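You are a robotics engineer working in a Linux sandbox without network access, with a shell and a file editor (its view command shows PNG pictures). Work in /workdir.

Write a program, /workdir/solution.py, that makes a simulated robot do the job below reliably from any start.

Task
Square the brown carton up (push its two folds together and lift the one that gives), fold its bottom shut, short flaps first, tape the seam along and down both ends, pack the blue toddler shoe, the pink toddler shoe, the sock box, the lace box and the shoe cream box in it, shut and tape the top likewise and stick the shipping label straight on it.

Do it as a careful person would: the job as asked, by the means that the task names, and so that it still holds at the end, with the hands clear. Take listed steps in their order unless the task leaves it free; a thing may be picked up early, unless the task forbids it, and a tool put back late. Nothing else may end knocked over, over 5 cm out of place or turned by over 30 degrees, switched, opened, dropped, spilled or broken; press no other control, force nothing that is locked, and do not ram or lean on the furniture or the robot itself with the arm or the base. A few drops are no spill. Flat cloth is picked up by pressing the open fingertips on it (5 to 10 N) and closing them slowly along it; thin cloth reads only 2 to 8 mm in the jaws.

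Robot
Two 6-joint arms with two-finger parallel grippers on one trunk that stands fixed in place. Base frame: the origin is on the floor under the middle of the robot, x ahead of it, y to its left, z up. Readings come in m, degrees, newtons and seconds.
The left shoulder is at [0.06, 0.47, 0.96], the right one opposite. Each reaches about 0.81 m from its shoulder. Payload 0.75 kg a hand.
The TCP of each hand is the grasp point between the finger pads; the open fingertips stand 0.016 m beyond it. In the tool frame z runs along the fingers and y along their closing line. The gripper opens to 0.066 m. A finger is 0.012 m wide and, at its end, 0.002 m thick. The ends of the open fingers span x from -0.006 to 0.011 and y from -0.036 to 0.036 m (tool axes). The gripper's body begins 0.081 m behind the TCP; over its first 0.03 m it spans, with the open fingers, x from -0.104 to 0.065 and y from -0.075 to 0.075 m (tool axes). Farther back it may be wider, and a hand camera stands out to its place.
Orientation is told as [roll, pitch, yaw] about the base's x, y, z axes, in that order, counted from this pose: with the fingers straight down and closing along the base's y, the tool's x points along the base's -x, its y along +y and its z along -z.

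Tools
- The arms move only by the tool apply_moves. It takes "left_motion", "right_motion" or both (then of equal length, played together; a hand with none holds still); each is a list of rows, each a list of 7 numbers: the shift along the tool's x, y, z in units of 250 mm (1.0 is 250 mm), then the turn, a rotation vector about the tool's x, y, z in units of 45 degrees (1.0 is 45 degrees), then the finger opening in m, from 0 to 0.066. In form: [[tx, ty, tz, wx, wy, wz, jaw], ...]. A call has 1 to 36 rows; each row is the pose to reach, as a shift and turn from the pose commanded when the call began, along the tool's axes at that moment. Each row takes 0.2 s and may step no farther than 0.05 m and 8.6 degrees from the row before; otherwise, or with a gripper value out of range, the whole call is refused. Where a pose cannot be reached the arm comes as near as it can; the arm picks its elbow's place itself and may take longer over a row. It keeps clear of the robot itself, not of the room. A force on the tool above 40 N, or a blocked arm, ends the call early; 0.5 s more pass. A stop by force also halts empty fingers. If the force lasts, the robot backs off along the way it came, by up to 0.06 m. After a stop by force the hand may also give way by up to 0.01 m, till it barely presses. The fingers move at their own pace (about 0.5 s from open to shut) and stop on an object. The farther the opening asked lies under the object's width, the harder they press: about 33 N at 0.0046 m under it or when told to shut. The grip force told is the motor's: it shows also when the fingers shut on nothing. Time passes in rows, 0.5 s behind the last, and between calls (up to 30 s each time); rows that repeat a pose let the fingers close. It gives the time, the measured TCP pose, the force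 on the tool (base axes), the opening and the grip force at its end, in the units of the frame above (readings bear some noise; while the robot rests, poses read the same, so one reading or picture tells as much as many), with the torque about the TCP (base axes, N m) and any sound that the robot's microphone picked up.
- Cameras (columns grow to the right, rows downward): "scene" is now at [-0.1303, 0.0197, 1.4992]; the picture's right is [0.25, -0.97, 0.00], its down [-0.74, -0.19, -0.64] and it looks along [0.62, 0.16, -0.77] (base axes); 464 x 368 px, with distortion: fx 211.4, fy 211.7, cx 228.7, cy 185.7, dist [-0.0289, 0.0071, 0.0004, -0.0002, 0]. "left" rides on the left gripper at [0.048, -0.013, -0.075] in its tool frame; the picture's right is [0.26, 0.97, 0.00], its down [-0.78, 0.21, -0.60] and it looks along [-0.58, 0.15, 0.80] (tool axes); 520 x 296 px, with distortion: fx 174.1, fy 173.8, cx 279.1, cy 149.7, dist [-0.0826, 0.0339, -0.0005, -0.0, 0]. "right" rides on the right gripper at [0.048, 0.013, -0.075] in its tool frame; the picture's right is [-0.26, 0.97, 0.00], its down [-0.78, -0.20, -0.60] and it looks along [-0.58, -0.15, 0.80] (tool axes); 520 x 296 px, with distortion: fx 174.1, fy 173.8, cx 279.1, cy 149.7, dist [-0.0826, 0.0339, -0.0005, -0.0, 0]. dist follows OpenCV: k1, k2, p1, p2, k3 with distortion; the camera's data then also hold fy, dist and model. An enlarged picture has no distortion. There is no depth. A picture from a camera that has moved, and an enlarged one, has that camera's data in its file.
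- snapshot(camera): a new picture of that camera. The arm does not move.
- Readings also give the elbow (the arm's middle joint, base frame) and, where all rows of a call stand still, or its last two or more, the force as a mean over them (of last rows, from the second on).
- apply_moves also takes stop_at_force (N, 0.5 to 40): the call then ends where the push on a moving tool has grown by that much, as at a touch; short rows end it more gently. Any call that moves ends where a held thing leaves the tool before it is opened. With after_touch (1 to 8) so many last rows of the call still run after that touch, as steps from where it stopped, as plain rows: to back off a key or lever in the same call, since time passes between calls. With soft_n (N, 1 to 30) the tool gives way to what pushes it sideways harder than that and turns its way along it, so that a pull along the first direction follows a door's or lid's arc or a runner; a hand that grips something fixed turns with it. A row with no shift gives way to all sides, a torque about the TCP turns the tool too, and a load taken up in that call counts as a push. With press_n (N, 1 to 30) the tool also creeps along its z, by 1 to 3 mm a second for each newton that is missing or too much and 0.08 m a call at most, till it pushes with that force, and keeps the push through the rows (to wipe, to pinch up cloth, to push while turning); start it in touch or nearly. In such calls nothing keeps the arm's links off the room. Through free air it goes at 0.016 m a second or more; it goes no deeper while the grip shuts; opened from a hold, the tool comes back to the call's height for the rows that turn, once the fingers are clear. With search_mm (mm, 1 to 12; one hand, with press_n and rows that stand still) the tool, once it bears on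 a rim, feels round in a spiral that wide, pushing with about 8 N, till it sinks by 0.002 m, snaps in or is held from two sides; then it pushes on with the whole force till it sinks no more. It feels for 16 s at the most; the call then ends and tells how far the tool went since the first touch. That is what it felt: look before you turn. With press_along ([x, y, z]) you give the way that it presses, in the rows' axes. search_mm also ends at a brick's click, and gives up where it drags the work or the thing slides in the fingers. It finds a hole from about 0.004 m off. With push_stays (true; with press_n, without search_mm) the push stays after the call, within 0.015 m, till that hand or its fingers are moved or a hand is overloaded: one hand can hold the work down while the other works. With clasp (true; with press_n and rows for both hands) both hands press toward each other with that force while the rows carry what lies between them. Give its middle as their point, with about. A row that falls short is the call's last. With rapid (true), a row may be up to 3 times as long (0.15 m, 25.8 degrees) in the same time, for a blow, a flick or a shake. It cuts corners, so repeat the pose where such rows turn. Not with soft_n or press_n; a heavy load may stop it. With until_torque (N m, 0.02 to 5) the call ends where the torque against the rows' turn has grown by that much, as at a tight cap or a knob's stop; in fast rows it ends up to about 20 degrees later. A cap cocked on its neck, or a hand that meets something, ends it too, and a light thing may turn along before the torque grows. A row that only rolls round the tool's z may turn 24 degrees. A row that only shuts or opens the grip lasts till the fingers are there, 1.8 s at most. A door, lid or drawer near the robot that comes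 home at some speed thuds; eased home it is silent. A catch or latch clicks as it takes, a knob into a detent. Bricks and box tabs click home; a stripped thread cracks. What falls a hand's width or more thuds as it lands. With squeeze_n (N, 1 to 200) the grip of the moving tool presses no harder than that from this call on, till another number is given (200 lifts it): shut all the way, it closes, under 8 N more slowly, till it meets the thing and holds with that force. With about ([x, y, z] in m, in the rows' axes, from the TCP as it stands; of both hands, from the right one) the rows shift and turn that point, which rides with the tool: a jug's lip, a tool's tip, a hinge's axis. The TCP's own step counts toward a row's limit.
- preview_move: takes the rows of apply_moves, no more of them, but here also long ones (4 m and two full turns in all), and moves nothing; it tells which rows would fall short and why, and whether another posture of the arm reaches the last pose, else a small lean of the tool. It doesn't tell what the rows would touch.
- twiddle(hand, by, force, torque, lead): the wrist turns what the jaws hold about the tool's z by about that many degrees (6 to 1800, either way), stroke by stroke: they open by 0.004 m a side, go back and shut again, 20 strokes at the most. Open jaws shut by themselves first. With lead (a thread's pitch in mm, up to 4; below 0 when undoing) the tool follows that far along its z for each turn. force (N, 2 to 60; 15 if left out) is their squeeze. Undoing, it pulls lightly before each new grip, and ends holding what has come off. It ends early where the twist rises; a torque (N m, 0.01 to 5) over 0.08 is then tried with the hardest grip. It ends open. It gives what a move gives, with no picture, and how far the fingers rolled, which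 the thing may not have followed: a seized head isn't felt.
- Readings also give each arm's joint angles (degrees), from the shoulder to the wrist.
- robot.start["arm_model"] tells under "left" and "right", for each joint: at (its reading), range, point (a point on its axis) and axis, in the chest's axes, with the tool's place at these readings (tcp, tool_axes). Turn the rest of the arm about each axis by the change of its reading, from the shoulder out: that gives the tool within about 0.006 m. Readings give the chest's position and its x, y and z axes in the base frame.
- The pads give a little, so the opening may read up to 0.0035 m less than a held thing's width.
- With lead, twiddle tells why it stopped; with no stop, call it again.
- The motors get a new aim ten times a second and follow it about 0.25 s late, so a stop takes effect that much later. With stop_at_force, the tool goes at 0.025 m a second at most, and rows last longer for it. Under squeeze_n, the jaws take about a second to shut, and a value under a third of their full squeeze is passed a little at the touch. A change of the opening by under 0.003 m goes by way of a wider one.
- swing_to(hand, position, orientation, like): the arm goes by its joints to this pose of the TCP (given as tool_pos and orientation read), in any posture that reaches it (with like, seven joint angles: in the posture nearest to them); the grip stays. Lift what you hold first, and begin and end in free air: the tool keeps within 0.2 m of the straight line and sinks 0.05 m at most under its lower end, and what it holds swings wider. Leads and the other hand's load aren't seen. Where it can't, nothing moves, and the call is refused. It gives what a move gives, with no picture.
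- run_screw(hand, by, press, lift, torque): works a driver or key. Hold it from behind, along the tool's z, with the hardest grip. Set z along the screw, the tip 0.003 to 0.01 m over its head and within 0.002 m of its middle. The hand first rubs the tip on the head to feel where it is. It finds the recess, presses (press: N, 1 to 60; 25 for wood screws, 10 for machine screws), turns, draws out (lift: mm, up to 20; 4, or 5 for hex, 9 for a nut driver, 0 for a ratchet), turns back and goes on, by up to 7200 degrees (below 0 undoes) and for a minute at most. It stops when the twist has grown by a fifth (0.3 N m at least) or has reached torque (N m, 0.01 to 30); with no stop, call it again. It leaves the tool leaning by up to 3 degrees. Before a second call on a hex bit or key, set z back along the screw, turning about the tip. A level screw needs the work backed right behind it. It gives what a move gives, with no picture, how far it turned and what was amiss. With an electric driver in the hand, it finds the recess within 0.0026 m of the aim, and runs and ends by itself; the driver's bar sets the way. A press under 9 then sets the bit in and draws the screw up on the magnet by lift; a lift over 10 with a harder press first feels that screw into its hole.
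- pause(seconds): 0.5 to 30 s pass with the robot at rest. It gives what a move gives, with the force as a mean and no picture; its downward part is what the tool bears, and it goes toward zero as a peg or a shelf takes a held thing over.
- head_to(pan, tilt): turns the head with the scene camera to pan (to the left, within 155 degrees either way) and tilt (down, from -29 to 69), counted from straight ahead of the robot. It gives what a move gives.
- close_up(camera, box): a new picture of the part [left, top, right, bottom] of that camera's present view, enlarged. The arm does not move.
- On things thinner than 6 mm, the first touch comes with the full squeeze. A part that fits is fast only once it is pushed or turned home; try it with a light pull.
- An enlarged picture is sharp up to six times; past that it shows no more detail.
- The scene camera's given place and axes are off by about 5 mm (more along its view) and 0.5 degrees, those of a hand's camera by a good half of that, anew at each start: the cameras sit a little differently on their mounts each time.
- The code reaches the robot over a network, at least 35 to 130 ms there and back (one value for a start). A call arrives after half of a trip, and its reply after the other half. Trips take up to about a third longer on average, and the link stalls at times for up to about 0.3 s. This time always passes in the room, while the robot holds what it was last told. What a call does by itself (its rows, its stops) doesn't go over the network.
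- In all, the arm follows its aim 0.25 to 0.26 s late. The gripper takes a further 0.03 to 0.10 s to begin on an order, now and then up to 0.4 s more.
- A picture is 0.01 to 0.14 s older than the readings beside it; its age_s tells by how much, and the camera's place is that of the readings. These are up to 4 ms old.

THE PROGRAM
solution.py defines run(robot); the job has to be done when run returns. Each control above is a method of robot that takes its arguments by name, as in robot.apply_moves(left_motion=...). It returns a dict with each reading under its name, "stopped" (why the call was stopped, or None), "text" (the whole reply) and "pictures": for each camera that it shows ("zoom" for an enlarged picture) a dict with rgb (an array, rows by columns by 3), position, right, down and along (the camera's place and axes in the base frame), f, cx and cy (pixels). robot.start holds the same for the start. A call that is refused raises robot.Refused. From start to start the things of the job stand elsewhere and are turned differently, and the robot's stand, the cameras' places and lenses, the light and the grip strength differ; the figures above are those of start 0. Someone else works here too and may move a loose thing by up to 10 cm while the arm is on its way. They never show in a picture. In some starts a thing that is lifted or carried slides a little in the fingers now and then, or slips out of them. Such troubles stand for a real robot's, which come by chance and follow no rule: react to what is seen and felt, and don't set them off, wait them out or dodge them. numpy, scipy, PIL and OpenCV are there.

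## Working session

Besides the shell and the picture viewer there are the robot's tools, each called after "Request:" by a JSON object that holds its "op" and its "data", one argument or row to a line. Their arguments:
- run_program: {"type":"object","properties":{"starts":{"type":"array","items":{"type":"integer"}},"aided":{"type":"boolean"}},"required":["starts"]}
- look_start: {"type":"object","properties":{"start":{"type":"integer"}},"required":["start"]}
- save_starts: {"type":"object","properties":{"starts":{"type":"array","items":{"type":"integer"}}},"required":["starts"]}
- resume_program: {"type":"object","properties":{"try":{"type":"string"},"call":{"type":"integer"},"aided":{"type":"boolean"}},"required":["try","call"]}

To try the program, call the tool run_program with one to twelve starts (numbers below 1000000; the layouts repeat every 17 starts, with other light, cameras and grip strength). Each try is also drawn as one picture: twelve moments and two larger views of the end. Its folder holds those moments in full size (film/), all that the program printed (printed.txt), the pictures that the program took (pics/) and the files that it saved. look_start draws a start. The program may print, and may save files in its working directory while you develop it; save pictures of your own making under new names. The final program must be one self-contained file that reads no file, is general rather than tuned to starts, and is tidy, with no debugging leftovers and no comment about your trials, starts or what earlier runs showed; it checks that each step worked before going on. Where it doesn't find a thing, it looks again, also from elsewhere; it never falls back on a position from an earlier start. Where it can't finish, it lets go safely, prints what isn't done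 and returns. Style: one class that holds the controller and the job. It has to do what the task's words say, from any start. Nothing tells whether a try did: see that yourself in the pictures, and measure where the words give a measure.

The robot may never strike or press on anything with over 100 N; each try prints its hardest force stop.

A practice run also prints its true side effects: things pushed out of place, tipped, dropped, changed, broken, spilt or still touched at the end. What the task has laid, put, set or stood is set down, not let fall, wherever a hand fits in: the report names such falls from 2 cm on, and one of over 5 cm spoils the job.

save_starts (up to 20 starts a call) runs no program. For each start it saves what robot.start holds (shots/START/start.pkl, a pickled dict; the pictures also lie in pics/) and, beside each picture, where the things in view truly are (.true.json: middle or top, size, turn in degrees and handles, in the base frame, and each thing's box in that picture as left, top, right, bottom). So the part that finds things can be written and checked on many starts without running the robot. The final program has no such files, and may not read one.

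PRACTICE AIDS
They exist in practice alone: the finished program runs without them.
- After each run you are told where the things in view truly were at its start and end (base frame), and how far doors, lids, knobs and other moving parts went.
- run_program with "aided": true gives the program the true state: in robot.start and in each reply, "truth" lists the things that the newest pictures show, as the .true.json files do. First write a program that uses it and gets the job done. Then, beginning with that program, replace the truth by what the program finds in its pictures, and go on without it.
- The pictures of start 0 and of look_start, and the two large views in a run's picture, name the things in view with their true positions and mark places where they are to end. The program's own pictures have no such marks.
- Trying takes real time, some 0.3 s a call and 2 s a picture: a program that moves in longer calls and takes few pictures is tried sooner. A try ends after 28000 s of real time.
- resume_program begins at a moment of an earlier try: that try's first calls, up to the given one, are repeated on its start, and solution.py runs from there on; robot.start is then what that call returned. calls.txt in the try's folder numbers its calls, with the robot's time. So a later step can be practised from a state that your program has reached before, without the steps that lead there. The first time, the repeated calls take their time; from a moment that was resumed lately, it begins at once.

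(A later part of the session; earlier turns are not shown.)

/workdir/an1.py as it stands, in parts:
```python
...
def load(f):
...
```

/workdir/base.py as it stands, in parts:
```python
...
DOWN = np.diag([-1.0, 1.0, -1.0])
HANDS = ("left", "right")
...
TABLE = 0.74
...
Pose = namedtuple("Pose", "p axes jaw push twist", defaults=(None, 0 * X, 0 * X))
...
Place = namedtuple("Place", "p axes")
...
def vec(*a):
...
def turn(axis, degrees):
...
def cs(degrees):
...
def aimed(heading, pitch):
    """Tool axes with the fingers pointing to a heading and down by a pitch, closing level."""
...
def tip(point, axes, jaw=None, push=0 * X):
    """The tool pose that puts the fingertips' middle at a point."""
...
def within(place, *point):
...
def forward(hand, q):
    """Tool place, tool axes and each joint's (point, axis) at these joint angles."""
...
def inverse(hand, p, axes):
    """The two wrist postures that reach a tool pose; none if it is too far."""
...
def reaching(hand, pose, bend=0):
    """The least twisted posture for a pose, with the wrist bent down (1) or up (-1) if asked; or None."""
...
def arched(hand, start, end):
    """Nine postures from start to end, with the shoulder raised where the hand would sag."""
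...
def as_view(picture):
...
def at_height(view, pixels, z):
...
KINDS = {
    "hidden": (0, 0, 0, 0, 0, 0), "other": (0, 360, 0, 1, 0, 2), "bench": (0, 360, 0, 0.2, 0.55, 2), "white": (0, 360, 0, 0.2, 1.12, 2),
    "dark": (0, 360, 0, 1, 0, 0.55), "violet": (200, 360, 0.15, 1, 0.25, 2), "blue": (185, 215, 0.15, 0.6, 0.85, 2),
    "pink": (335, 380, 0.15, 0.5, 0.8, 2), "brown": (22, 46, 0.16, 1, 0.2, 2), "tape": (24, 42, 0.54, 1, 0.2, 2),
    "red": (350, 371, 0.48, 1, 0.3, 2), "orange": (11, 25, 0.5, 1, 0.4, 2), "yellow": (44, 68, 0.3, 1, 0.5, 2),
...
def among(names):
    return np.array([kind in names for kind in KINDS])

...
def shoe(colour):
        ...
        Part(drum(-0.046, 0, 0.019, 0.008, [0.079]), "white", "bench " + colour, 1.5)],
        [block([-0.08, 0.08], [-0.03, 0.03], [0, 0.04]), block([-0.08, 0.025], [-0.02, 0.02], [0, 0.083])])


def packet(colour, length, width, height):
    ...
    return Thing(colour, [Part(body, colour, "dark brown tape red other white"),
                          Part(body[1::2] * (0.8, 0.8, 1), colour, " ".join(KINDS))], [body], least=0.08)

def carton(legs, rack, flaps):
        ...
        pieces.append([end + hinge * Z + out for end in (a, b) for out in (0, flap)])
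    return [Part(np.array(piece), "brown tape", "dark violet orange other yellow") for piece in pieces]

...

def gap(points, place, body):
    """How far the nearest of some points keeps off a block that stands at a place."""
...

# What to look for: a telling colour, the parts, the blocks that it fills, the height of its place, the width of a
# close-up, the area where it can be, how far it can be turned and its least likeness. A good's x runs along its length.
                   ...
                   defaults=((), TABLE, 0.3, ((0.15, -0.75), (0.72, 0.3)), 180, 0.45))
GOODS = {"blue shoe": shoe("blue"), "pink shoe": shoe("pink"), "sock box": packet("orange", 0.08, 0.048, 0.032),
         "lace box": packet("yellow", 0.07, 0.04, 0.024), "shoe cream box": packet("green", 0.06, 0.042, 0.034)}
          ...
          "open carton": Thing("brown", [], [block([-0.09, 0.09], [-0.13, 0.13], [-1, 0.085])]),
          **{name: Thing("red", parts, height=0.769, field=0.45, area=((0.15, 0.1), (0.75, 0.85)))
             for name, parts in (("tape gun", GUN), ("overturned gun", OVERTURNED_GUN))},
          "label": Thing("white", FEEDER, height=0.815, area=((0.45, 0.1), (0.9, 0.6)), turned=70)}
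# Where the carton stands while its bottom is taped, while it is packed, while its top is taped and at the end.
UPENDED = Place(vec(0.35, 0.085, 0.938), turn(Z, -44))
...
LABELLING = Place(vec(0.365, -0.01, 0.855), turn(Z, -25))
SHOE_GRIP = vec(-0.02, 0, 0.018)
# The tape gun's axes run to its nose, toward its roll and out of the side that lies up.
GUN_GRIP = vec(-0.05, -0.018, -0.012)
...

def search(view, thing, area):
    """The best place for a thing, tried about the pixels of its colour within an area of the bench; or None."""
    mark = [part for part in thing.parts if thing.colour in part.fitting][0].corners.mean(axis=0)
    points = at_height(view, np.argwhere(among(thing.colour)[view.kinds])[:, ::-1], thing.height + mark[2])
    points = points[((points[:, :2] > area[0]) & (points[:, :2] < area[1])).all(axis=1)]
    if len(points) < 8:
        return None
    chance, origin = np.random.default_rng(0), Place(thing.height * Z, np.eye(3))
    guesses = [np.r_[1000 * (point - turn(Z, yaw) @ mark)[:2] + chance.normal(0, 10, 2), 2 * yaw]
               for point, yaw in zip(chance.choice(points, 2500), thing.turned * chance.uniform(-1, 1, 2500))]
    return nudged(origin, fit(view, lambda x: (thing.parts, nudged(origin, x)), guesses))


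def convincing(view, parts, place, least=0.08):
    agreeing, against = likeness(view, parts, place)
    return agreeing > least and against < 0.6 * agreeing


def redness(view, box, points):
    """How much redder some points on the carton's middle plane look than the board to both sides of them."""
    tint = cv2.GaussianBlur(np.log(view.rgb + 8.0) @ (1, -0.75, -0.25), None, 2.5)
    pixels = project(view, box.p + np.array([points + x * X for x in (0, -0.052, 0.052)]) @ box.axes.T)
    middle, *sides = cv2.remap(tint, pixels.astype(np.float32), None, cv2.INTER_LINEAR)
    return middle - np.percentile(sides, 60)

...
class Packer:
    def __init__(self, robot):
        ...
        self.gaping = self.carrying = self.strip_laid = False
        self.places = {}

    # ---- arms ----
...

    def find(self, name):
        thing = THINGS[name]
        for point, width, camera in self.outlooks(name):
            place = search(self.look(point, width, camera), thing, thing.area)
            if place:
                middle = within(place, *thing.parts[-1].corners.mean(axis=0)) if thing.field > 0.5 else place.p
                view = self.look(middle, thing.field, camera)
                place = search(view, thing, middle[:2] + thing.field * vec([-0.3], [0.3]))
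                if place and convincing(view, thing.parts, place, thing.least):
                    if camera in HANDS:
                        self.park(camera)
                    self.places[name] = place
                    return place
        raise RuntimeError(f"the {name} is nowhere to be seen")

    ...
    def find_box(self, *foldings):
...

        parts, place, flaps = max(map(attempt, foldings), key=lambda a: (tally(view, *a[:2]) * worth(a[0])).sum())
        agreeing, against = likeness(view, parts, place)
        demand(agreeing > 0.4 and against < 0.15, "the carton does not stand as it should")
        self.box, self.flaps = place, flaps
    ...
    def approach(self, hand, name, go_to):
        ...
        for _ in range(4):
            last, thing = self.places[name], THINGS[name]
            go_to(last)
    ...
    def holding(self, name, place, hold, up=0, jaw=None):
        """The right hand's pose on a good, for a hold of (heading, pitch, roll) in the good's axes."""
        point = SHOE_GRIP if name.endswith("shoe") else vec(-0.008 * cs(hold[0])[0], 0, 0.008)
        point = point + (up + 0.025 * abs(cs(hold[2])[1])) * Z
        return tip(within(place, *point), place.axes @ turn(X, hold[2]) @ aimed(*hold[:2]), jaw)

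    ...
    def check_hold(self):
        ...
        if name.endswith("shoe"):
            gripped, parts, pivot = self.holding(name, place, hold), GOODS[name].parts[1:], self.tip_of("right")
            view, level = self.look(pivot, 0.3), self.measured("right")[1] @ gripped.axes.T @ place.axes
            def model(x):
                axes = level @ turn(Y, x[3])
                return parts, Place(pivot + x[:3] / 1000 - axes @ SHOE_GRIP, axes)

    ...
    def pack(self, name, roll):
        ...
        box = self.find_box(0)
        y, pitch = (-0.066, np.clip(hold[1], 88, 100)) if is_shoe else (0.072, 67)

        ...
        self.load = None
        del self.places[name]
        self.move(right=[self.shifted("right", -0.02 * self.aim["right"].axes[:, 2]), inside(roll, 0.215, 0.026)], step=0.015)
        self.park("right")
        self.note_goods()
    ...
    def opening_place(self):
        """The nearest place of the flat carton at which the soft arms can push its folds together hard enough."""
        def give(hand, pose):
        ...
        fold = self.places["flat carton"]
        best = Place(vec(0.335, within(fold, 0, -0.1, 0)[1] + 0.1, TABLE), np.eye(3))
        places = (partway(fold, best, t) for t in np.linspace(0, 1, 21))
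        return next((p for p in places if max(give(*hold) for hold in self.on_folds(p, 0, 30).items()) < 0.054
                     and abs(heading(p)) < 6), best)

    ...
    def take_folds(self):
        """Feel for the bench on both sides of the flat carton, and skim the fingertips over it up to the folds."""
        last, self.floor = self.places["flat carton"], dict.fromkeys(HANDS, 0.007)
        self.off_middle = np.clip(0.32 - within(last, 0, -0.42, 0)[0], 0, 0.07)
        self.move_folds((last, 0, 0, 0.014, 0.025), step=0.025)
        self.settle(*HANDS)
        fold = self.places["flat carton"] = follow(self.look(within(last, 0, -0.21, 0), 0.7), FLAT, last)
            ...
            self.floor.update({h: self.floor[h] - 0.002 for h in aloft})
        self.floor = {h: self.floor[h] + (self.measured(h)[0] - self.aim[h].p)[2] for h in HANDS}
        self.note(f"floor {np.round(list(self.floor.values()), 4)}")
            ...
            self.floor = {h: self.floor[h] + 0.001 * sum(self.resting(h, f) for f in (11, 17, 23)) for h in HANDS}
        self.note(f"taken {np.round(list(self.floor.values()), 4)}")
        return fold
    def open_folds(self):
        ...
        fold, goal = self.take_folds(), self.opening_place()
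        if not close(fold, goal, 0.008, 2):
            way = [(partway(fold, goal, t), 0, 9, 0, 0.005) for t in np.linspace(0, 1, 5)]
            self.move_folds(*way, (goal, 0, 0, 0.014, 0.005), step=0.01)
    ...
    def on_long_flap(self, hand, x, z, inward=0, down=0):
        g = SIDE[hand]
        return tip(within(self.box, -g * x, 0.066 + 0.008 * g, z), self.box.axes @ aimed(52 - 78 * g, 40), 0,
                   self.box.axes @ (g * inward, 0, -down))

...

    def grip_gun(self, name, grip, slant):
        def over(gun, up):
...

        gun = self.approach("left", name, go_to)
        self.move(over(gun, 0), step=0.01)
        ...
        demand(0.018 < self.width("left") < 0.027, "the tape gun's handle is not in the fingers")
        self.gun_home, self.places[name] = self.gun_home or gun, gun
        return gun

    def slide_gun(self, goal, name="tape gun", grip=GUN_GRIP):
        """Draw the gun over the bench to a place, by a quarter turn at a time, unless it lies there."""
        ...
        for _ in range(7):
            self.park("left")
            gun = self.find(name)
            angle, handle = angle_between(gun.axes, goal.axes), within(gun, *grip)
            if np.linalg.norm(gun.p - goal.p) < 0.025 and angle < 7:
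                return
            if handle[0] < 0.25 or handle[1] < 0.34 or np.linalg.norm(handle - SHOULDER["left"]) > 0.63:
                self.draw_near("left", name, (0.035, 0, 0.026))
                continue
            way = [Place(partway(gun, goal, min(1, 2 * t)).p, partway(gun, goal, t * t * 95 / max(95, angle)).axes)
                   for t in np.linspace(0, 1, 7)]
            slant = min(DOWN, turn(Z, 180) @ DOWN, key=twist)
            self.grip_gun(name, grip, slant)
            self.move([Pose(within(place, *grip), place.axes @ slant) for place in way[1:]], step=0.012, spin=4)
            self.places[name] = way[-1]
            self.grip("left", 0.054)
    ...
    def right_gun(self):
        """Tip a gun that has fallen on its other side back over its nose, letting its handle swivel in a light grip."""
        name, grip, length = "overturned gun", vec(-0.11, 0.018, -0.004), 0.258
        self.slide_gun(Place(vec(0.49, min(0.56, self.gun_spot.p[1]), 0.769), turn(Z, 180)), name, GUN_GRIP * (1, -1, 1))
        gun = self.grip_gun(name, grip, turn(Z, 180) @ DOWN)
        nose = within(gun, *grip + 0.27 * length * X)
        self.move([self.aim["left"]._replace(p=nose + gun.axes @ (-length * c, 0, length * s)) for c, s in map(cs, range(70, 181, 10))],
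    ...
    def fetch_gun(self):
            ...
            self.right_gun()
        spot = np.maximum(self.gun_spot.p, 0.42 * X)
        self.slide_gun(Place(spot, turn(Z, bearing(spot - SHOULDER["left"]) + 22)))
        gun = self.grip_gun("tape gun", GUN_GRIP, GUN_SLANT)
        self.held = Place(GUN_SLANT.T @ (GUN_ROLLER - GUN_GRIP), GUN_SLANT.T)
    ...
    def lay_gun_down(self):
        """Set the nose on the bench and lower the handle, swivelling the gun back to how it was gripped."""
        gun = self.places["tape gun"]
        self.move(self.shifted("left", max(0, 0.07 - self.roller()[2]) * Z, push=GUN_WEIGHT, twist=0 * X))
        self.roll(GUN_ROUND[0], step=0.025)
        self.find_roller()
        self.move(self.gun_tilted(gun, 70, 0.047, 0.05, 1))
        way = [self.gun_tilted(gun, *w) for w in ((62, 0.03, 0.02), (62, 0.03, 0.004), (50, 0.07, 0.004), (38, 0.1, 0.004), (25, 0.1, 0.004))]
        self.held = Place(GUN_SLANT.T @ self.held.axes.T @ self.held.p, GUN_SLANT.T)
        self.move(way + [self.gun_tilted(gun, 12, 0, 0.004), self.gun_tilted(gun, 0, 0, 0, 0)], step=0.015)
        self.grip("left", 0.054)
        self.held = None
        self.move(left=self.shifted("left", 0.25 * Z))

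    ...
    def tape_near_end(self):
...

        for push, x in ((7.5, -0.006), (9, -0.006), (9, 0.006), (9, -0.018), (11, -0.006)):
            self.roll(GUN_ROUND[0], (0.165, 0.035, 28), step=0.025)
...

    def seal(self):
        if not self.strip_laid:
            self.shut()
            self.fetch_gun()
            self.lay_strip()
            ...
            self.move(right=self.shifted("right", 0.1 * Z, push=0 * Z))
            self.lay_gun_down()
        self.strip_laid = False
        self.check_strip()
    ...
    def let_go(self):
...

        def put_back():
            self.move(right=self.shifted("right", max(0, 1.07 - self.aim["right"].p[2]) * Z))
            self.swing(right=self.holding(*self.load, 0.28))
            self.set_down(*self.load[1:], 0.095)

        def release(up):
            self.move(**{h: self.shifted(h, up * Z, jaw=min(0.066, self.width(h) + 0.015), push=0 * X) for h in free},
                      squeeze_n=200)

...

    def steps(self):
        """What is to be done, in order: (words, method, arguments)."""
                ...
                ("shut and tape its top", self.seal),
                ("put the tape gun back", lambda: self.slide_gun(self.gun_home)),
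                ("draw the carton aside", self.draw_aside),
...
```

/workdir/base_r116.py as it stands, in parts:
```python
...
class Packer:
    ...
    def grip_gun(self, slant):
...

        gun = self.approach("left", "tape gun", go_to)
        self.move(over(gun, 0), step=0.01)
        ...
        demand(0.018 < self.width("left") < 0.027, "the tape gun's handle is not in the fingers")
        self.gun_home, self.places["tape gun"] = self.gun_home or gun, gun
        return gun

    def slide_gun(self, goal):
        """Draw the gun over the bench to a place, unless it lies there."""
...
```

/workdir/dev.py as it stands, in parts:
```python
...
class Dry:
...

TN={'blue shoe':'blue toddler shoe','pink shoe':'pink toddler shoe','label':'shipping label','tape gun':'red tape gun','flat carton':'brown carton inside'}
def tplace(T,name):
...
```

View /workdir/pics/a.png

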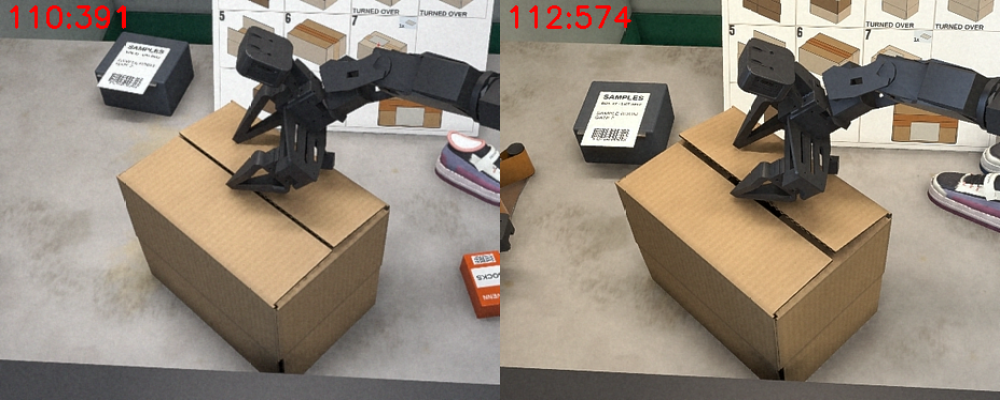

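```bash
cd /workdir; export OMP_NUM_THREADS=1; cat > e.py <<'E'
from ed import Ed
with Ed() as e:
    # drab
    e.rep('''"bench": (0, 360, 0, 0.2, 0.55, 2), "white": (0, 360, 0, 0.2, 1.12, 2),
''','''"bench": (0, 360, 0, 0.2, 0.55, 2),
    "drab": (15, 55, 0.08, 0.2, 0.55, 2), "white": (0, 360, 0, 0.2, 1.12, 2),
''')
    e.rep('''    return np.array([kind in names for kind in KINDS])''','''    """Which kinds are named; drab can be a stain on the bench as well as board in a cold light."""
    return np.array([kind in names.replace("bench", "bench drab") for kind in KINDS])''')
    e.rep('"brown tape", "dark violet orange other yellow")','"brown tape", "drab dark violet orange other yellow")')
    e.rep('against < 0.15, "the carton','against < 0.2, "the carton')
    # deck
    e.rep('''"""The nearest place of the flat carton at which the soft arms can push its folds together hard enough."""''',
          '''"""The nearest place of the flat carton where it can rise past the deck and the soft arms can push hard on it."""''')
    e.rep('best = Place(vec(0.335,','best = Place(vec(0.34,')
    e.rep('''                     and abs(heading(p)) < 6), best)''','''                     and abs(heading(p)) < 6 and both_folds(p)[:, 0].min() > 0.337), best)''')
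    e.rep('''def gap(points''','''def both_folds(fold):
    return vec(fold.p, within(fold, 0, -0.422, 0))


def gap(points''')
    e.rep('0.32 - within(last, 0, -0.42, 0)[0]','0.32 - both_folds(last)[1, 0]')
    e.rep('''        if not close(fold, goal, 0.008, 2):
            way =''','''        for tolerance in (0.009, 0.014):
            if np.abs(both_folds(fold) - both_folds(goal))[:, 0].max() < tolerance:
                break
            way =''')
    e.cut('''        self.floor = {h: self.floor[h] + (self.measured(h)[0] - self.aim[h].p)[2]''','''        self.note(f"taken''','''        ground = {h: height(h) for h in HANDS}
        self.floor = dict(ground)
        self.note(f"floor {np.round(list(self.floor.values()), 4)}")
        self.move_folds((fold, 0, 0, 0.014, 0.005))
        for force, out in ((0, 0.011), (0, 0.007), (0, 0.003), (1, 0), (3, 0), (6, 0), (9, 0), (13, 0)):
            self.move_folds((fold, 0, force, out))
            for h in HANDS:
                if self.resting(h, 8):
                    self.floor[h] += 0.001 * sum(self.resting(h, f) for f in (11, 17, 23))
                else:
                    self.floor[h] -= np.clip(height(h) - ground[h] - 0.002, 0, 0.0015)
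''')
    e.rep('''up to the folds."""
''','''up to the folds."""
        def height(hand):
            return self.floor[hand] + (self.measured(hand)[0] - self.aim[hand].p)[2]

''')
    # long flap
    e.rep('''        return tip(within(self.box, -g * x, 0.066 + 0.008 * g, z), self.box.axes @ aimed(52 - 78 * g, 40), 0,
                   self.box.axes @ (g * inward, 0, -down))''','''        axes = aimed(-70, 40) if hand == "left" else self.box.axes @ aimed(130, 40)
        return tip(within(self.box, -g * x, 0.066 + 0.008 * g, z), axes, 0, self.box.axes @ (g * inward, 0, -down))''')
    # tape
    e.rep('((7.5, -0.006), (9, -0.006), (9, 0.006), (9, -0.018), (11, -0.006))','((7.5, -0.004), (8.5, 0), (7.5, 0.016), (9, -0.018), (11, -0.004))')
    # variants
    e.rep('''[block([-0.08, 0.08], [-0.03, 0.03], [0, 0.04]), block([-0.08, 0.025], [-0.02, 0.02], [0, 0.083])])
''','''[block([-0.08, 0.08], [-0.03, 0.03], [0, 0.04]), block([-0.08, 0.025], [-0.02, 0.02], [0, 0.083])], vec(-0.02, 0, 0.018))


def on_side(thing, side):
    """A shoe that has fallen over; its x runs midway between sole and instep, where it is gripped."""
    axes = turn(Z, -12 * side) @ turn(X, 103 * side)
    parts = [part._replace(corners=(part.corners - 0.03 * Z) @ axes.T + 0.028 * Z) for part in thing.parts[4:0:-1]]
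    return Thing("dark violet", [thing.parts[0]._replace(corners=drum(-0.01, 0, 0.11, 0.06, [0, 0.05])), *parts],
                 [block([-0.08, 0.08], [-0.04, 0.04], [0, 0.06])], vec(0.038, 0, 0.012))
''')
    e.rep('[body], least=0.08)','[body], 0.008 * Z, least=0.08)')
    e.cut('# What to look for: a telling','GOODS = {','''# What to look for: a telling colour, the parts, the blocks that it fills, where it is gripped, the height of its place, the width
# of a close-up, the area where it can be, how far it can be turned and its least likeness. A good's x runs along its length.
Thing = namedtuple("Thing", "colour parts bodies grip height field area turned least",
                   defaults=((), None, TABLE, 0.3, ((0.15, -0.75), (0.72, 0.3)), 180, 0.45))
''')
    e.cut('''          **{name: Thing("red", parts''','''          "label": Thing''','''          "tape gun": Thing("red", GUN, (), vec(-0.05, -0.018, -0.006), 0.769, 0.45, ((0.15, 0.1), (0.75, 0.85))),
''')
    e.rep('''# Where the carton stands while its''','''# The other ways in which things can come to lie when they fall.
TOPPLED = {name: [on_side(THINGS[name], side) for side in (1, -1)] for name in GOODS if name.endswith("shoe")}
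TOPPLED["tape gun"] = [THINGS["tape gun"]._replace(parts=OVERTURNED_GUN, grip=vec(-0.05, 0.018, -0.006))]
# Where the carton stands while its''')
    e.cut('def search(view','def convincing','''def search(view, thing, area):
    """The best place for a thing, tried about the pixels of its colour within an area of the bench; or None."""
    mark = [part for part in thing.parts if thing.colour in part.fitting][0].corners.mean(axis=0)
    points = at_height(view, np.argwhere(among(thing.colour)[view.kinds])[:, ::-1], thing.height + mark[2])
    points = points[((points[:, :2] > area[0]) & (points[:, :2] < area[1])).all(axis=1)]
    if len(points) < 8:
        return None
    chance, origin = np.random.default_rng(0), Place(thing.height * Z, np.eye(3))
    guesses = [np.r_[1000 * (point - turn(Z, yaw) @ mark)[:2] + chance.normal(0, 10, 2), 2 * yaw]
               for point, yaw in zip(chance.choice(points, 2500), thing.turned * chance.uniform(-1, 1, 2500))]
    return nudged(origin, fit(view, lambda x: (thing.parts, nudged(origin, x)), guesses))


def merit(view, parts, place):
    return (tally(view, parts, place) * worth(parts)).sum()


def best_match(view, things, area):
    """Which of some things fits best within an area, and its place; or None."""
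    matches = [(thing, place) for thing in things if (place := search(view, thing, area))]
    return max(matches, key=lambda match: merit(view, match[0].parts, match[1]), default=(None, None))


''')
    e.rep('key=lambda a: (tally(view, *a[:2]) * worth(a[0])).sum())','key=lambda a: merit(view, *a[:2]))')
    e.rep('''        self.places = {}
''','''        self.things, self.places, self.fallen = dict(THINGS), {}, set()
''')
    e.cut('''    def find(self, name):''','''        raise RuntimeError(f"the {name} is nowhere''','''    def find(self, name):
        lies = [THINGS[name]] + TOPPLED.get(name, []) * (name in self.fallen)
        for point, width, camera in self.outlooks(name):
            thing, place = best_match(self.look(point, width, camera), lies, lies[0].area)
            if place:
                middle = within(place, *thing.parts[-1].corners.mean(axis=0)) if thing.field > 0.5 else place.p
                view = self.look(middle, thing.field, camera)
                thing, place = best_match(view, lies, middle[:2] + thing.field * vec([-0.3], [0.3]))
                if place and convincing(view, thing.parts, place, thing.least):
                    if camera in HANDS:
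                        self.park(camera)
                    self.things[name], self.places[name] = thing, place
                    return place
''')
    e.rep('last, thing = self.places[name], THINGS[name]','last, thing = self.places[name], self.things[name]')
    e.rep('''        point = SHOE_GRIP if name.endswith("shoe") else vec(-0.008 * cs(hold[0])[0], 0, 0.008)
        point = point + (up + 0.025 * abs(cs(hold[2])[1])) * Z
''','''        point = self.things[name].grip + (-0.008 * cs(hold[0])[0] * name.endswith("box"), 0, up + 0.025 * abs(cs(hold[2])[1]))
''')
    e.rep('''gripped, parts, pivot = self.holding(name, place, hold), GOODS[name].parts[1:], self''','''gripped, thing, pivot = self.holding(name, place, hold), self.things[name], self''')
    e.rep('return parts, Place(pivot + x[:3] / 1000 - axes @ SHOE_GRIP, axes)','return thing.parts[1:], Place(pivot + x[:3] / 1000 - axes @ thing.grip, axes)')
    e.rep('SHOE_GRIP = vec(-0.02, 0, 0.018)\n','')
    e.rep('y, pitch = (-0.066,','y, pitch = (self.things[name].grip[0] - 0.046,')
    # gun
    e.rep('''    def grip_gun(self, name, grip, slant):''','''    def grip_gun(self, grip, slant):''')
    e.rep('''        gun = self.approach("left", name, go_to)''','''        gun = self.approach("left", "tape gun", go_to)''')
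    e.rep('self.gun_home, self.places[name] = self','self.gun_home, self.places["tape gun"] = self')
    e.rep('def slide_gun(self, goal, name="tape gun", grip=GUN_GRIP):','def slide_gun(self, goal):')
    e.rep('''            gun = self.find(name)
''','''            gun, grip = self.find("tape gun"), self.things["tape gun"].grip
''')
    e.rep('self.draw_near("left", name,','self.draw_near("left", "tape gun",')
    e.rep('self.grip_gun(name, grip, slant)','self.grip_gun(grip, slant)')
    e.rep('''[Pose(within(place, *grip), place.axes @ slant) for place in way[1:]]''','''[Pose(within(place, *grip) + 0.002 * Z, place.axes @ slant) for place in way[1:]]''')
    e.rep('self.places[name] = way[-1]','self.places["tape gun"] = way[-1]')
    e.cut('''        name, grip, length = "overturned gun"''','''        nose = within''','''        self.park("left")
        self.find("tape gun")
        if self.things["tape gun"] is THINGS["tape gun"]:
            return
        grip, length = vec(-0.11, 0.018, -0.004), 0.258
        self.slide_gun(Place(vec(0.49, min(0.56, self.gun_spot.p[1]), 0.769), turn(Z, 180)))
        gun = self.grip_gun(grip, turn(Z, 180) @ DOWN)
''')
    e.cut('''        del self.places[name]

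    def fetch_gun''','''        spot = np.maximum''','''        self.park("left")
        self.find("tape gun")
        demand(self.things["tape gun"] is THINGS["tape gun"], "the tape gun lies on the wrong side")

    def put_gun_back(self):
        self.right_gun()
        self.slide_gun(self.gun_home)

    def fetch_gun(self):
        """Take the gun backhanded; for that its nose has to point well to the left of the arm."""
        self.right_gun()
''')
    e.rep('lambda: self.slide_gun(self.gun_home)','self.put_gun_back')
    e.rep('self.grip_gun("tape gun", GUN_GRIP','self.grip_gun(GUN_GRIP')
    e.rep('''        self.find_roller()
        self.move(self.gun_tilted(gun, 70, 0.047, 0.05, 1))''','''        self.find_roller()
        if self.joints("left")[4] < 0:
            self.move(self.shifted("left", 0.08 * Z))
            self.swing(left=self.aim["left"], bend=1)
        self.move(self.gun_tilted(gun, 70, 0.047, 0.05, 1))''')
    e.rep('''self.gun_tilted(gun, 0, 0, 0, 0)], step=0.015)
        self.grip("left", 0.054)
        self.held = None
''','''self.gun_tilted(gun, 0, 0, 0.002, 0)], step=0.015)
        self.held = None
        self.grip("left", 0.054)
''')
    e.rep('''    def seal(self):
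''','''    def seal(self):
        if self.held:
            self.lay_gun_down()
''')
    e.cut('''        def release(up):''','''    def steps(self)''','''        def free():
            return HANDS[1:] if self.held else HANDS

        def release(up):
            self.move(**{h: self.shifted(h, up * Z, jaw=min(0.066, self.width(h) + 0.015), push=0 * X) for h in free()},
                      squeeze_n=200)

        clear = [lambda: release(0), lambda: release(0.13), lambda: self.park(*free())]
        for action in [lower] * self.carrying + [put_back, *clear] + [self.lay_gun_down, *clear] * bool(self.held):
            if self.held and self.width("left") < 0.015:
                self.fallen.add("tape gun")
                self.held = None
            if self.load and self.width("right") < 0.015:
                self.fallen.add(self.load[0])
                self.load = None
            with suppress(RuntimeError, self.robot.Refused):
                action()
        self.carrying, self.load = False, None

''')
    e.cut('''        def put_back():''','''        def free():''','''        def put_back():
            if self.load:
                self.fallen.add(self.load[0])
                self.move(right=self.shifted("right", max(0, 1.07 - self.aim["right"].p[2]) * Z))
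                self.swing(right=self.holding(*self.load, 0.28))
                self.set_down(*self.load[1:], 0.095)

''')
    e.rep('''back to how it was gripped."""
''','''back to how it was gripped."""
        if not self.held:
            return
''')
    e.rep('''        if self.held:
            self.lay_gun_down()
''','''        self.lay_gun_down()
''')
E
PYTHONPATH=/workdir python e.py; cat > t.py <<'E'
from dev import *
b=DryJob(Dry(14)); b.held=Place(vec(.149,.032,.119),GUN_SLANT.T)
for B in (UPENDED,CLOSING):
    m=99
    for x in block([-20,0,20],[-20,0,20],[-10,10]):
        b.box=nudged(B,x)
        for w in ((0.125,0.13),(0.125,0.1),(0.125,0.072),(0.08,0.07),(0.045,0.06),(0.025,0.028),(0.027,0)):
            q=reaching('left',b.on_long_flap('left',*w)); m=min(m,abs(q[4]))
    b.box=B; print('min q5',m,reaching('left',b.on_long_flap('left',0.125,0.13)).round(),q.round())
    P=b.gun_at(*GUN_ROUND[0]); P=P._replace(p=P.p+0.08*Z); a,c=inverse('left',P.p,P.axes); print(c.round(),a.round())
    print(fmt([((within(Place(*forward('left',q)[:2]),*b.held.p)-B.p)@B.axes*1000).round().tolist() for q in arched('left',c,a)[::2]]))
E
python t.py; python dryall.py 0 5 8 2>&1 | tail -12 | cut -c1-200
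```

```text
min q5 26.2585370674055 [ 25. -27. 126.  45.  51. -65.] [  26.    2.  125.   71.   34. -100.]
[  13.  -10.   76. -148.  -72.  155.] [ 13. -10.  76.  32.  72. -25.]
[[-80.0, 200.0, 130.0], [110.0, 242.0, 367.0], [59.0, 420.0, 435.0], [-24.0, 412.0, 234.0], [-80.0, 200.0, 130.0]]
min q5 20.961303247373074 [ 30. -25. 141.  57.  35. -80.] [ 24.  13. 132. -83. -34.  48.]
[  21.  -28.  109. -166.  -49.  175.] [ 21. -28. 109.  14.  49.  -5.]
[[-80.0, 200.0, 130.0], [66.0, 151.0, 275.0], [103.0, 263.0, 350.0], [31.0, 319.0, 234.0], [-80.0, 200.0, 130.0]]
[5] ERR wall shut and tape its top 0.019
dry done
```

```bash
cd /workdir; cat >> dev.py <<'E'
def quick(b,run=None):
    """take over the calibration of an earlier try on this start"""
    s=int(os.getcwd().split('start')[1]); d=states(f'{run or (122 if s in (102,108,111,116) else 124)}_start{s}')[165][1]
    b.park(*HANDS); b.call('head_to',pan=3,tilt=50); b.mount,b.offset,b.bench=d['mount'],d['offset'],d['bench']
    b.scene=remounted(as_view(b.snap()),b.mount); b.aim={h:Pose(*b.measured(h),b.aim[h].jaw) for h in HANDS}
def topple(b,name,side):
    b.find_in_reach(name); hold=b.pick(name); P=b.load[1]
    for g in (side,-side):
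        try: b.move(right=b.holding(name,P,(hold[0],90,g*65),0.02)); break
        except RuntimeError: pass
    b.grip('right',0.066); b.move(right=[b.shifted('right',-0.06*b.aim['right'].axes[:,2]),b.shifted('right',-0.06*b.aim['right'].axes[:,2]+0.13*Z)])
    b.load=None; b.fallen.add(name); b.park('right')
def tt(b,name):
    b.snap(); t=b.truth.get(TN.get(name,name),{}); L=[THINGS[name]]+TOPPLED.get(name,[])
    print(f'[{b.n}]',name,'lie',[i for i,x in enumerate(L) if x is b.things[name]],ps(b.places[name]),'true',t.get('centre'),t.get('yaw'),t.get('tilt'),b.width('right'))
E
cat > solution.py <<'E'
import sys
sys.path.insert(0,'/workdir')
from dev import *
def shoes(b,side):
    for n in GOODS: b.find(n)
    def one(a):
        name,g=a
        topple(b,name,g); tt(b,name); b.find(name); tt(b,name)
        hold=b.pick(name); tt(b,name); b.swing(right=tip(vec(0.4,-0.3,1.05),aimed(30,85))); tt(b,name); b.check_hold()
    for a in (('blue shoe',side),('pink shoe',-side)):
        guarded(one)(a); b.let_go(); tt(b,a[0])
def gun(b,angle):
    b.gun_spot=b.find('tape gun'); b.box=CLOSING
    b.fetch_gun(); G=b.places['tape gun']
    b.move([b.gun_tilted(G,90,0.07,0.03),b.gun_tilted(G,angle,0.07,0.04)]); b.grip('left',0.066); b.move(b.shifted('left',0.15*Z)); b.grip('left',0); b.let_go(); tt(b,'tape gun')
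    for _ in range(2):
        guarded(lambda _:b.put_gun_back())(0); b.let_go(); tt(b,'tape gun')
        if b.reading['time_s']>200: break
def run(robot):
    s=int(os.getcwd().split('start')[1])
    if s in (107,112): return job(robot,1,2,before=quick)
    if s in (103,105,106,109,119): return job(robot,1,0,before=quick,extra=lambda b:shoes(b,1 if s in (103,106,119) else -1))
    job(robot,1,0,before=quick,extra=lambda b:gun(b,{110:110,114:120,115:105,118:115,116:125}[s]))
E
```

```text
(no output)
```

Request:
{"op": "run_program", "data": {
  "starts": [107,112,103,105,106,109,119,110,114,115,118,116],
  "aided": true
}}

```text
start 107: the program ran to its end; ended at 367 s after 215 calls; force stops 0; side effects: none; picture: runs/125_start107/film.png
truly, at the start (base frame, m): blue toddler shoe middle [0.448, -0.239, 0.781], turned -15.0 degrees; brown carton inside top [0.302, 0.15, 0.828], turned -100.0 degrees; pink toddler shoe middle [0.497, -0.408, 0.781], turned -12.0 degrees; sock box middle [0.275, -0.193, 0.756], turned -127.0 degrees; lace box middle [0.562, -0.118, 0.752], turned 93.0 degrees; shoe cream box middle [0.253, -0.393, 0.757], turned -78.0 degrees; shipping label middle [0.608, 0.234, 0.815], turned -89.0 degrees; brown carton back wall middle [0.322, -0.026, 0.752], turned to 178.0 degrees (shut 90.0, open 0.0); brown carton back top flap middle [0.419, -0.043, 0.752], turned to 0.0 degrees (shut 90.0, open 0.0); brown carton left wall middle [0.357, 0.181, 0.749], turned to 2.0 degrees (shut 90.0, open 0.0); brown carton left bottom flap middle [0.264, 0.197, 0.749], turned to 0.0 degrees (shut 90.0, open 0.0); brown carton back bottom flap middle [0.224, -0.009, 0.752], turned to 0.0 degrees (shut 90.0, open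 0.0); brown carton front bottom flap middle [0.253, 0.158, 0.742], turned to 0.0 degrees (shut 90.0, open 0.0); brown carton left top flap middle [0.451, 0.165, 0.749], turned to 0.0 degrees (shut 90.0, open 0.0); brown carton front top flap middle [0.448, 0.125, 0.742], turned to 0.0 degrees (shut 90.0, open 0.0); red tape gun middle [0.461, 0.42, 0.769], turned 2.0 degrees
truly, at the end (base frame, m): brown carton middle [0.392, 0.034, 0.742], turned -91.0 degrees; blue toddler shoe middle [0.461, -0.502, 0.781], turned -9.0 degrees; brown carton inside top [0.342, 0.035, 0.828], turned -91.0 degrees; pink toddler shoe middle [0.497, -0.408, 0.781], turned -12.0 degrees; sock box middle [0.292, -0.378, 0.756], turned -4.0 degrees; lace box middle [0.601, -0.303, 0.752], turned -177.0 degrees; shoe cream box middle [0.311, -0.505, 0.757], turned 175.0 degrees; shipping label middle [0.608, 0.234, 0.815], turned -89.0 degrees; brown carton left wall middle [0.394, 0.166, 0.828], turned to 93.2 degrees (shut 90.0, open 0.0); brown carton left top flap middle [0.489, 0.164, 0.828], turned to 0.0 degrees (shut 90.0, open 0.0); brown carton left bottom flap middle [0.299, 0.168, 0.828], turned to 0.0 degrees (shut 90.0, open 0.0); brown carton back wall middle [0.392, 0.044, 0.915], turned to 86.8 degrees (shut 90.0, open 0.0); brown carton back top flap middle [0.491, 0.042, 0.915], turned to 0.1 degrees (shut 90.0, open 0.0); brown carton back bottom flap middle [0.293, 0.046, 0.915], turned to 0.0 degrees (shut 90.0, open 0.0); red tape gun middle [0.461, 0.42, 0.769], turned 2.0 degrees; label feeder middle [0.634, 0.235, 0.777], turned -89.0 degrees
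truly, parts that move: brown carton back wall turns from 90 (shut) to 0 (open) degrees: 178 at the start, 45 to 178 on the way, 86.8 at the end; brown carton back top flap turns from 90 (shut) to 0 (open) degrees: 0 at the start, 0 to 0.1 on the way, 0.1 at the end; brown carton left wall turns from 90 (shut) to 0 (open) degrees: 2 at the start, 2 to 135 on the way, 93.2 at the end; brown carton left bottom flap turns from 90 (shut) to 0 (open) degrees: 0 at the start, 0 to 0 on the way, 0 at the end; brown carton back bottom flap turns from 90 (shut) to 0 (open) degrees: 0 at the start, 0 to 0 on the way, 0 at the end; brown carton front bottom flap turns from 90 (shut) to 0 (open) degrees: 0 at the start, 0 to 0.3 on the way, 0.3 at the end; brown carton left top flap turns from 90 (shut) to 0 (open) degrees: 0 at the start, 0 to 0 on the way, 0 at the end; brown carton front top flap turns from 90 (shut) to 0 (open) degrees: 0 at the start, 0 to 0 on the way, 0 at the end
END 215

start 112: the program ran to its end; ended at 162 s after 144 calls; force stops 0; side effects: none; picture: runs/125_start112/film.png
truly, at the start (base frame, m): blue toddler shoe middle [0.452, -0.119, 0.781], turned 21.0 degrees; brown carton inside top [0.347, 0.264, 0.828], turned -93.0 degrees; pink toddler shoe middle [0.437, -0.246, 0.781], turned 0.0 degrees; sock box middle [0.299, -0.232, 0.756], turned 42.0 degrees; lace box middle [0.403, -0.325, 0.752], turned -112.0 degrees; shoe cream box middle [0.26, -0.357, 0.757], turned 169.0 degrees; shipping label middle [0.585, 0.335, 0.815], turned -90.0 degrees; brown carton back wall middle [0.387, 0.092, 0.752], turned to 178.0 degrees (shut 90.0, open 0.0); brown carton left wall middle [0.399, 0.301, 0.749], turned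 to 2.0 degrees (shut 90.0, open 0.0); brown carton front bottom flap middle [0.298, 0.267, 0.742], turned to 0.0 degrees (shut 90.0, open 0.0); brown carton back bottom flap middle [0.289, 0.097, 0.752], turned to 0.0 degrees (shut 90.0, open 0.0); brown carton left bottom flap middle [0.304, 0.307, 0.749], turned to 0.0 degrees (shut 90.0, open 0.0); brown carton front top flap middle [0.496, 0.256, 0.742], turned to 0.0 degrees (shut 90.0, open 0.0); brown carton back top flap middle [0.486, 0.086, 0.752], turned to 0.0 degrees (shut 90.0, open 0.0); brown carton left top flap middle [0.494, 0.296, 0.749], turned to 0.0 degrees (shut 90.0, open 0.0); label feeder middle [0.611, 0.335, 0.777], turned -90.0 degrees
truly, at the end (base frame, m): brown carton middle [0.329, 0.206, 0.742], turned -86.0 degrees; blue toddler shoe middle [0.593, -0.293, 0.781], turned 92.0 degrees; brown carton inside top [0.279, 0.202, 0.828], turned -86.0 degrees; pink toddler shoe middle [0.437, -0.246, 0.781], turned 0.0 degrees; sock box middle [0.299, -0.232, 0.756], turned 42.0 degrees; lace box middle [0.403, -0.325, 0.752], turned -112.0 degrees; shoe cream box middle [0.26, -0.357, 0.757], turned 169.0 degrees; shipping label middle [0.585, 0.335, 0.815], turned -90.0 degrees; brown carton left wall middle [0.326, 0.246, 0.749], turned to 2.0 degrees (shut 90.0, open 0.0); brown carton back wall middle [0.341, 0.037, 0.752], turned to 178.0 degrees (shut 90.0, open 0.0); brown carton left top flap middle [0.42, 0.253, 0.749], turned to 0.0 degrees (shut 90.0, open 0.0); brown carton back bottom flap middle [0.242, 0.029, 0.752], turned to 0.0 degrees (shut 90.0, open 0.0); brown carton left bottom flap middle [0.231, 0.239, 0.749], turned to 0.0 degrees (shut 90.0, open 0.0);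 brown carton back top flap middle [0.439, 0.044, 0.752], turned to 0.0 degrees (shut 90.0, open 0.0); red tape gun middle [0.374, 0.509, 0.769], turned 10.0 degrees; brown carton front top flap middle [0.427, 0.213, 0.742], turned to 0.1 degrees (shut 90.0, open 0.0)
truly, parts that move: brown carton back wall turns from 90 (shut) to 0 (open) degrees: 178 at the start, 177.9 to 178 on the way, 178 at the end; brown carton left wall turns from 90 (shut) to 0 (open) degrees: 2 at the start, 2 to 2.1 on the way, 2 at the end; brown carton front bottom flap turns from 90 (shut) to 0 (open) degrees: 0 at the start, 0 to 0 on the way, 0 at the end; brown carton back bottom flap turns from 90 (shut) to 0 (open) degrees: 0 at the start, 0 to 0 on the way, 0 at the end; brown carton left bottom flap turns from 90 (shut) to 0 (open) degrees: 0 at the start, 0 to 0 on the way, 0 at the end; brown carton front top flap turns from 90 (shut) to 0 (open) degrees: 0 at the start, 0 to 0.1 on the way, 0.1 at the end; brown carton back top flap turns from 90 (shut) to 0 (open) degrees: 0 at the start, 0 to 0 on the way, 0 at the end; brown carton left top flap turns from 90 (shut) to 0 (open) degrees: 0 at the start, 0 to 0 on the way, 0 at the end
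ERR RuntimeError('the folds do not give') ['square_up:1167', 144

start 103: the program ran to its end; ended at 84 s after 56 calls; force stops 1, the hardest at 40 N; side effects: none; picture: runs/125_start103/film.png
truly, at the start (base frame, m): blue toddler shoe middle [0.373, -0.159, 0.781], turned -20.0 degrees; brown carton inside top [0.351, 0.189, 0.828], turned -88.0 degrees; pink toddler shoe middle [0.283, -0.278, 0.781], turned 12.0 degrees; sock box middle [0.482, -0.303, 0.756], turned -18.0 degrees; lace box middle [0.216, -0.105, 0.752], turned 5.0 degrees; shoe cream box middle [0.248, -0.392, 0.757], turned 7.0 degrees; shipping label middle [0.605, 0.22, 0.815], turned -90.0 degrees; brown carton back bottom flap middle [0.307, 0.017, 0.752], turned to 0.0 degrees (shut 90.0, open 0.0); brown carton left bottom flap middle [0.304, 0.227, 0.749], turned to 0.0 degrees (shut 90.0, open 0.0); brown carton front bottom flap middle [0.301, 0.187, 0.742], turned to 0.0 degrees (shut 90.0, open 0.0); brown carton left wall middle [0.399, 0.231, 0.749], turned to 2.0 degrees (shut 90.0, open 0.0); brown carton back wall middle [0.406, 0.021, 0.752], turned to 178.0 degrees (shut 90.0, open 0.0); brown carton left top flap middle [0.494, 0.234, 0.749], turned to 0.0 degrees (shut 90.0, open 0.0); brown carton front top flap middle [0.499, 0.194, 0.742], turned to 0.0 degrees (shut 90.0, open 0.0); brown carton back top flap middle [0.505, 0.024, 0.752], turned to 0.0 degrees (shut 90.0, open 0.0); red tape gun middle [0.359, 0.44, 0.769], turned 15.0 degrees
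truly, at the end (base frame, m): blue toddler shoe middle [0.367, -0.186, 0.781], turned -18.0 degrees; brown carton inside top [0.351, 0.189, 0.828], turned -88.0 degrees; pink toddler shoe middle [0.287, -0.295, 0.781], turned 9.0 degrees; sock box middle [0.482, -0.303, 0.756], turned -18.0 degrees; lace box middle [0.216, -0.105, 0.752], turned 5.0 degrees; shoe cream box middle [0.248, -0.392, 0.757], turned 7.0 degrees; shipping label middle [0.605, 0.22, 0.815], turned -90.0 degrees
truly, parts that move: brown carton back bottom flap turns from 90 (shut) to 0 (open) degrees: 0 at the start, 0 to 0 on the way, 0 at the end; brown carton left bottom flap turns from 90 (shut) to 0 (open) degrees: 0 at the start, 0 to 0 on the way, 0 at the end; brown carton front bottom flap turns from 90 (shut) to 0 (open) degrees: 0 at the start, 0 to 0 on the way, 0 at the end; brown carton left wall turns from 90 (shut) to 0 (open) degrees: 2 at the start, 2 to 2 on the way, 2 at the end; brown carton back wall turns from 90 (shut) to 0 (open) degrees: 178 at the start, 178 to 178 on the way, 178 at the end; brown carton left top flap turns from 90 (shut) to 0 (open) degrees: 0 at the start, 0 to 0 on the way, 0 at the end; brown carton front top flap turns from 90 (shut) to 0 (open) degrees: 0 at the start, 0 to 0 on the way, 0 at the end; brown carton back top flap turns from 90 (shut) to 0 (open) degrees: 0 at the start, 0 to 0 on the way, 0 at the end
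END 56

start 105: the program ran to its end; ended at 197 s after 120 calls; force stops 0; side effects: none; picture: runs/125_start105/film.png
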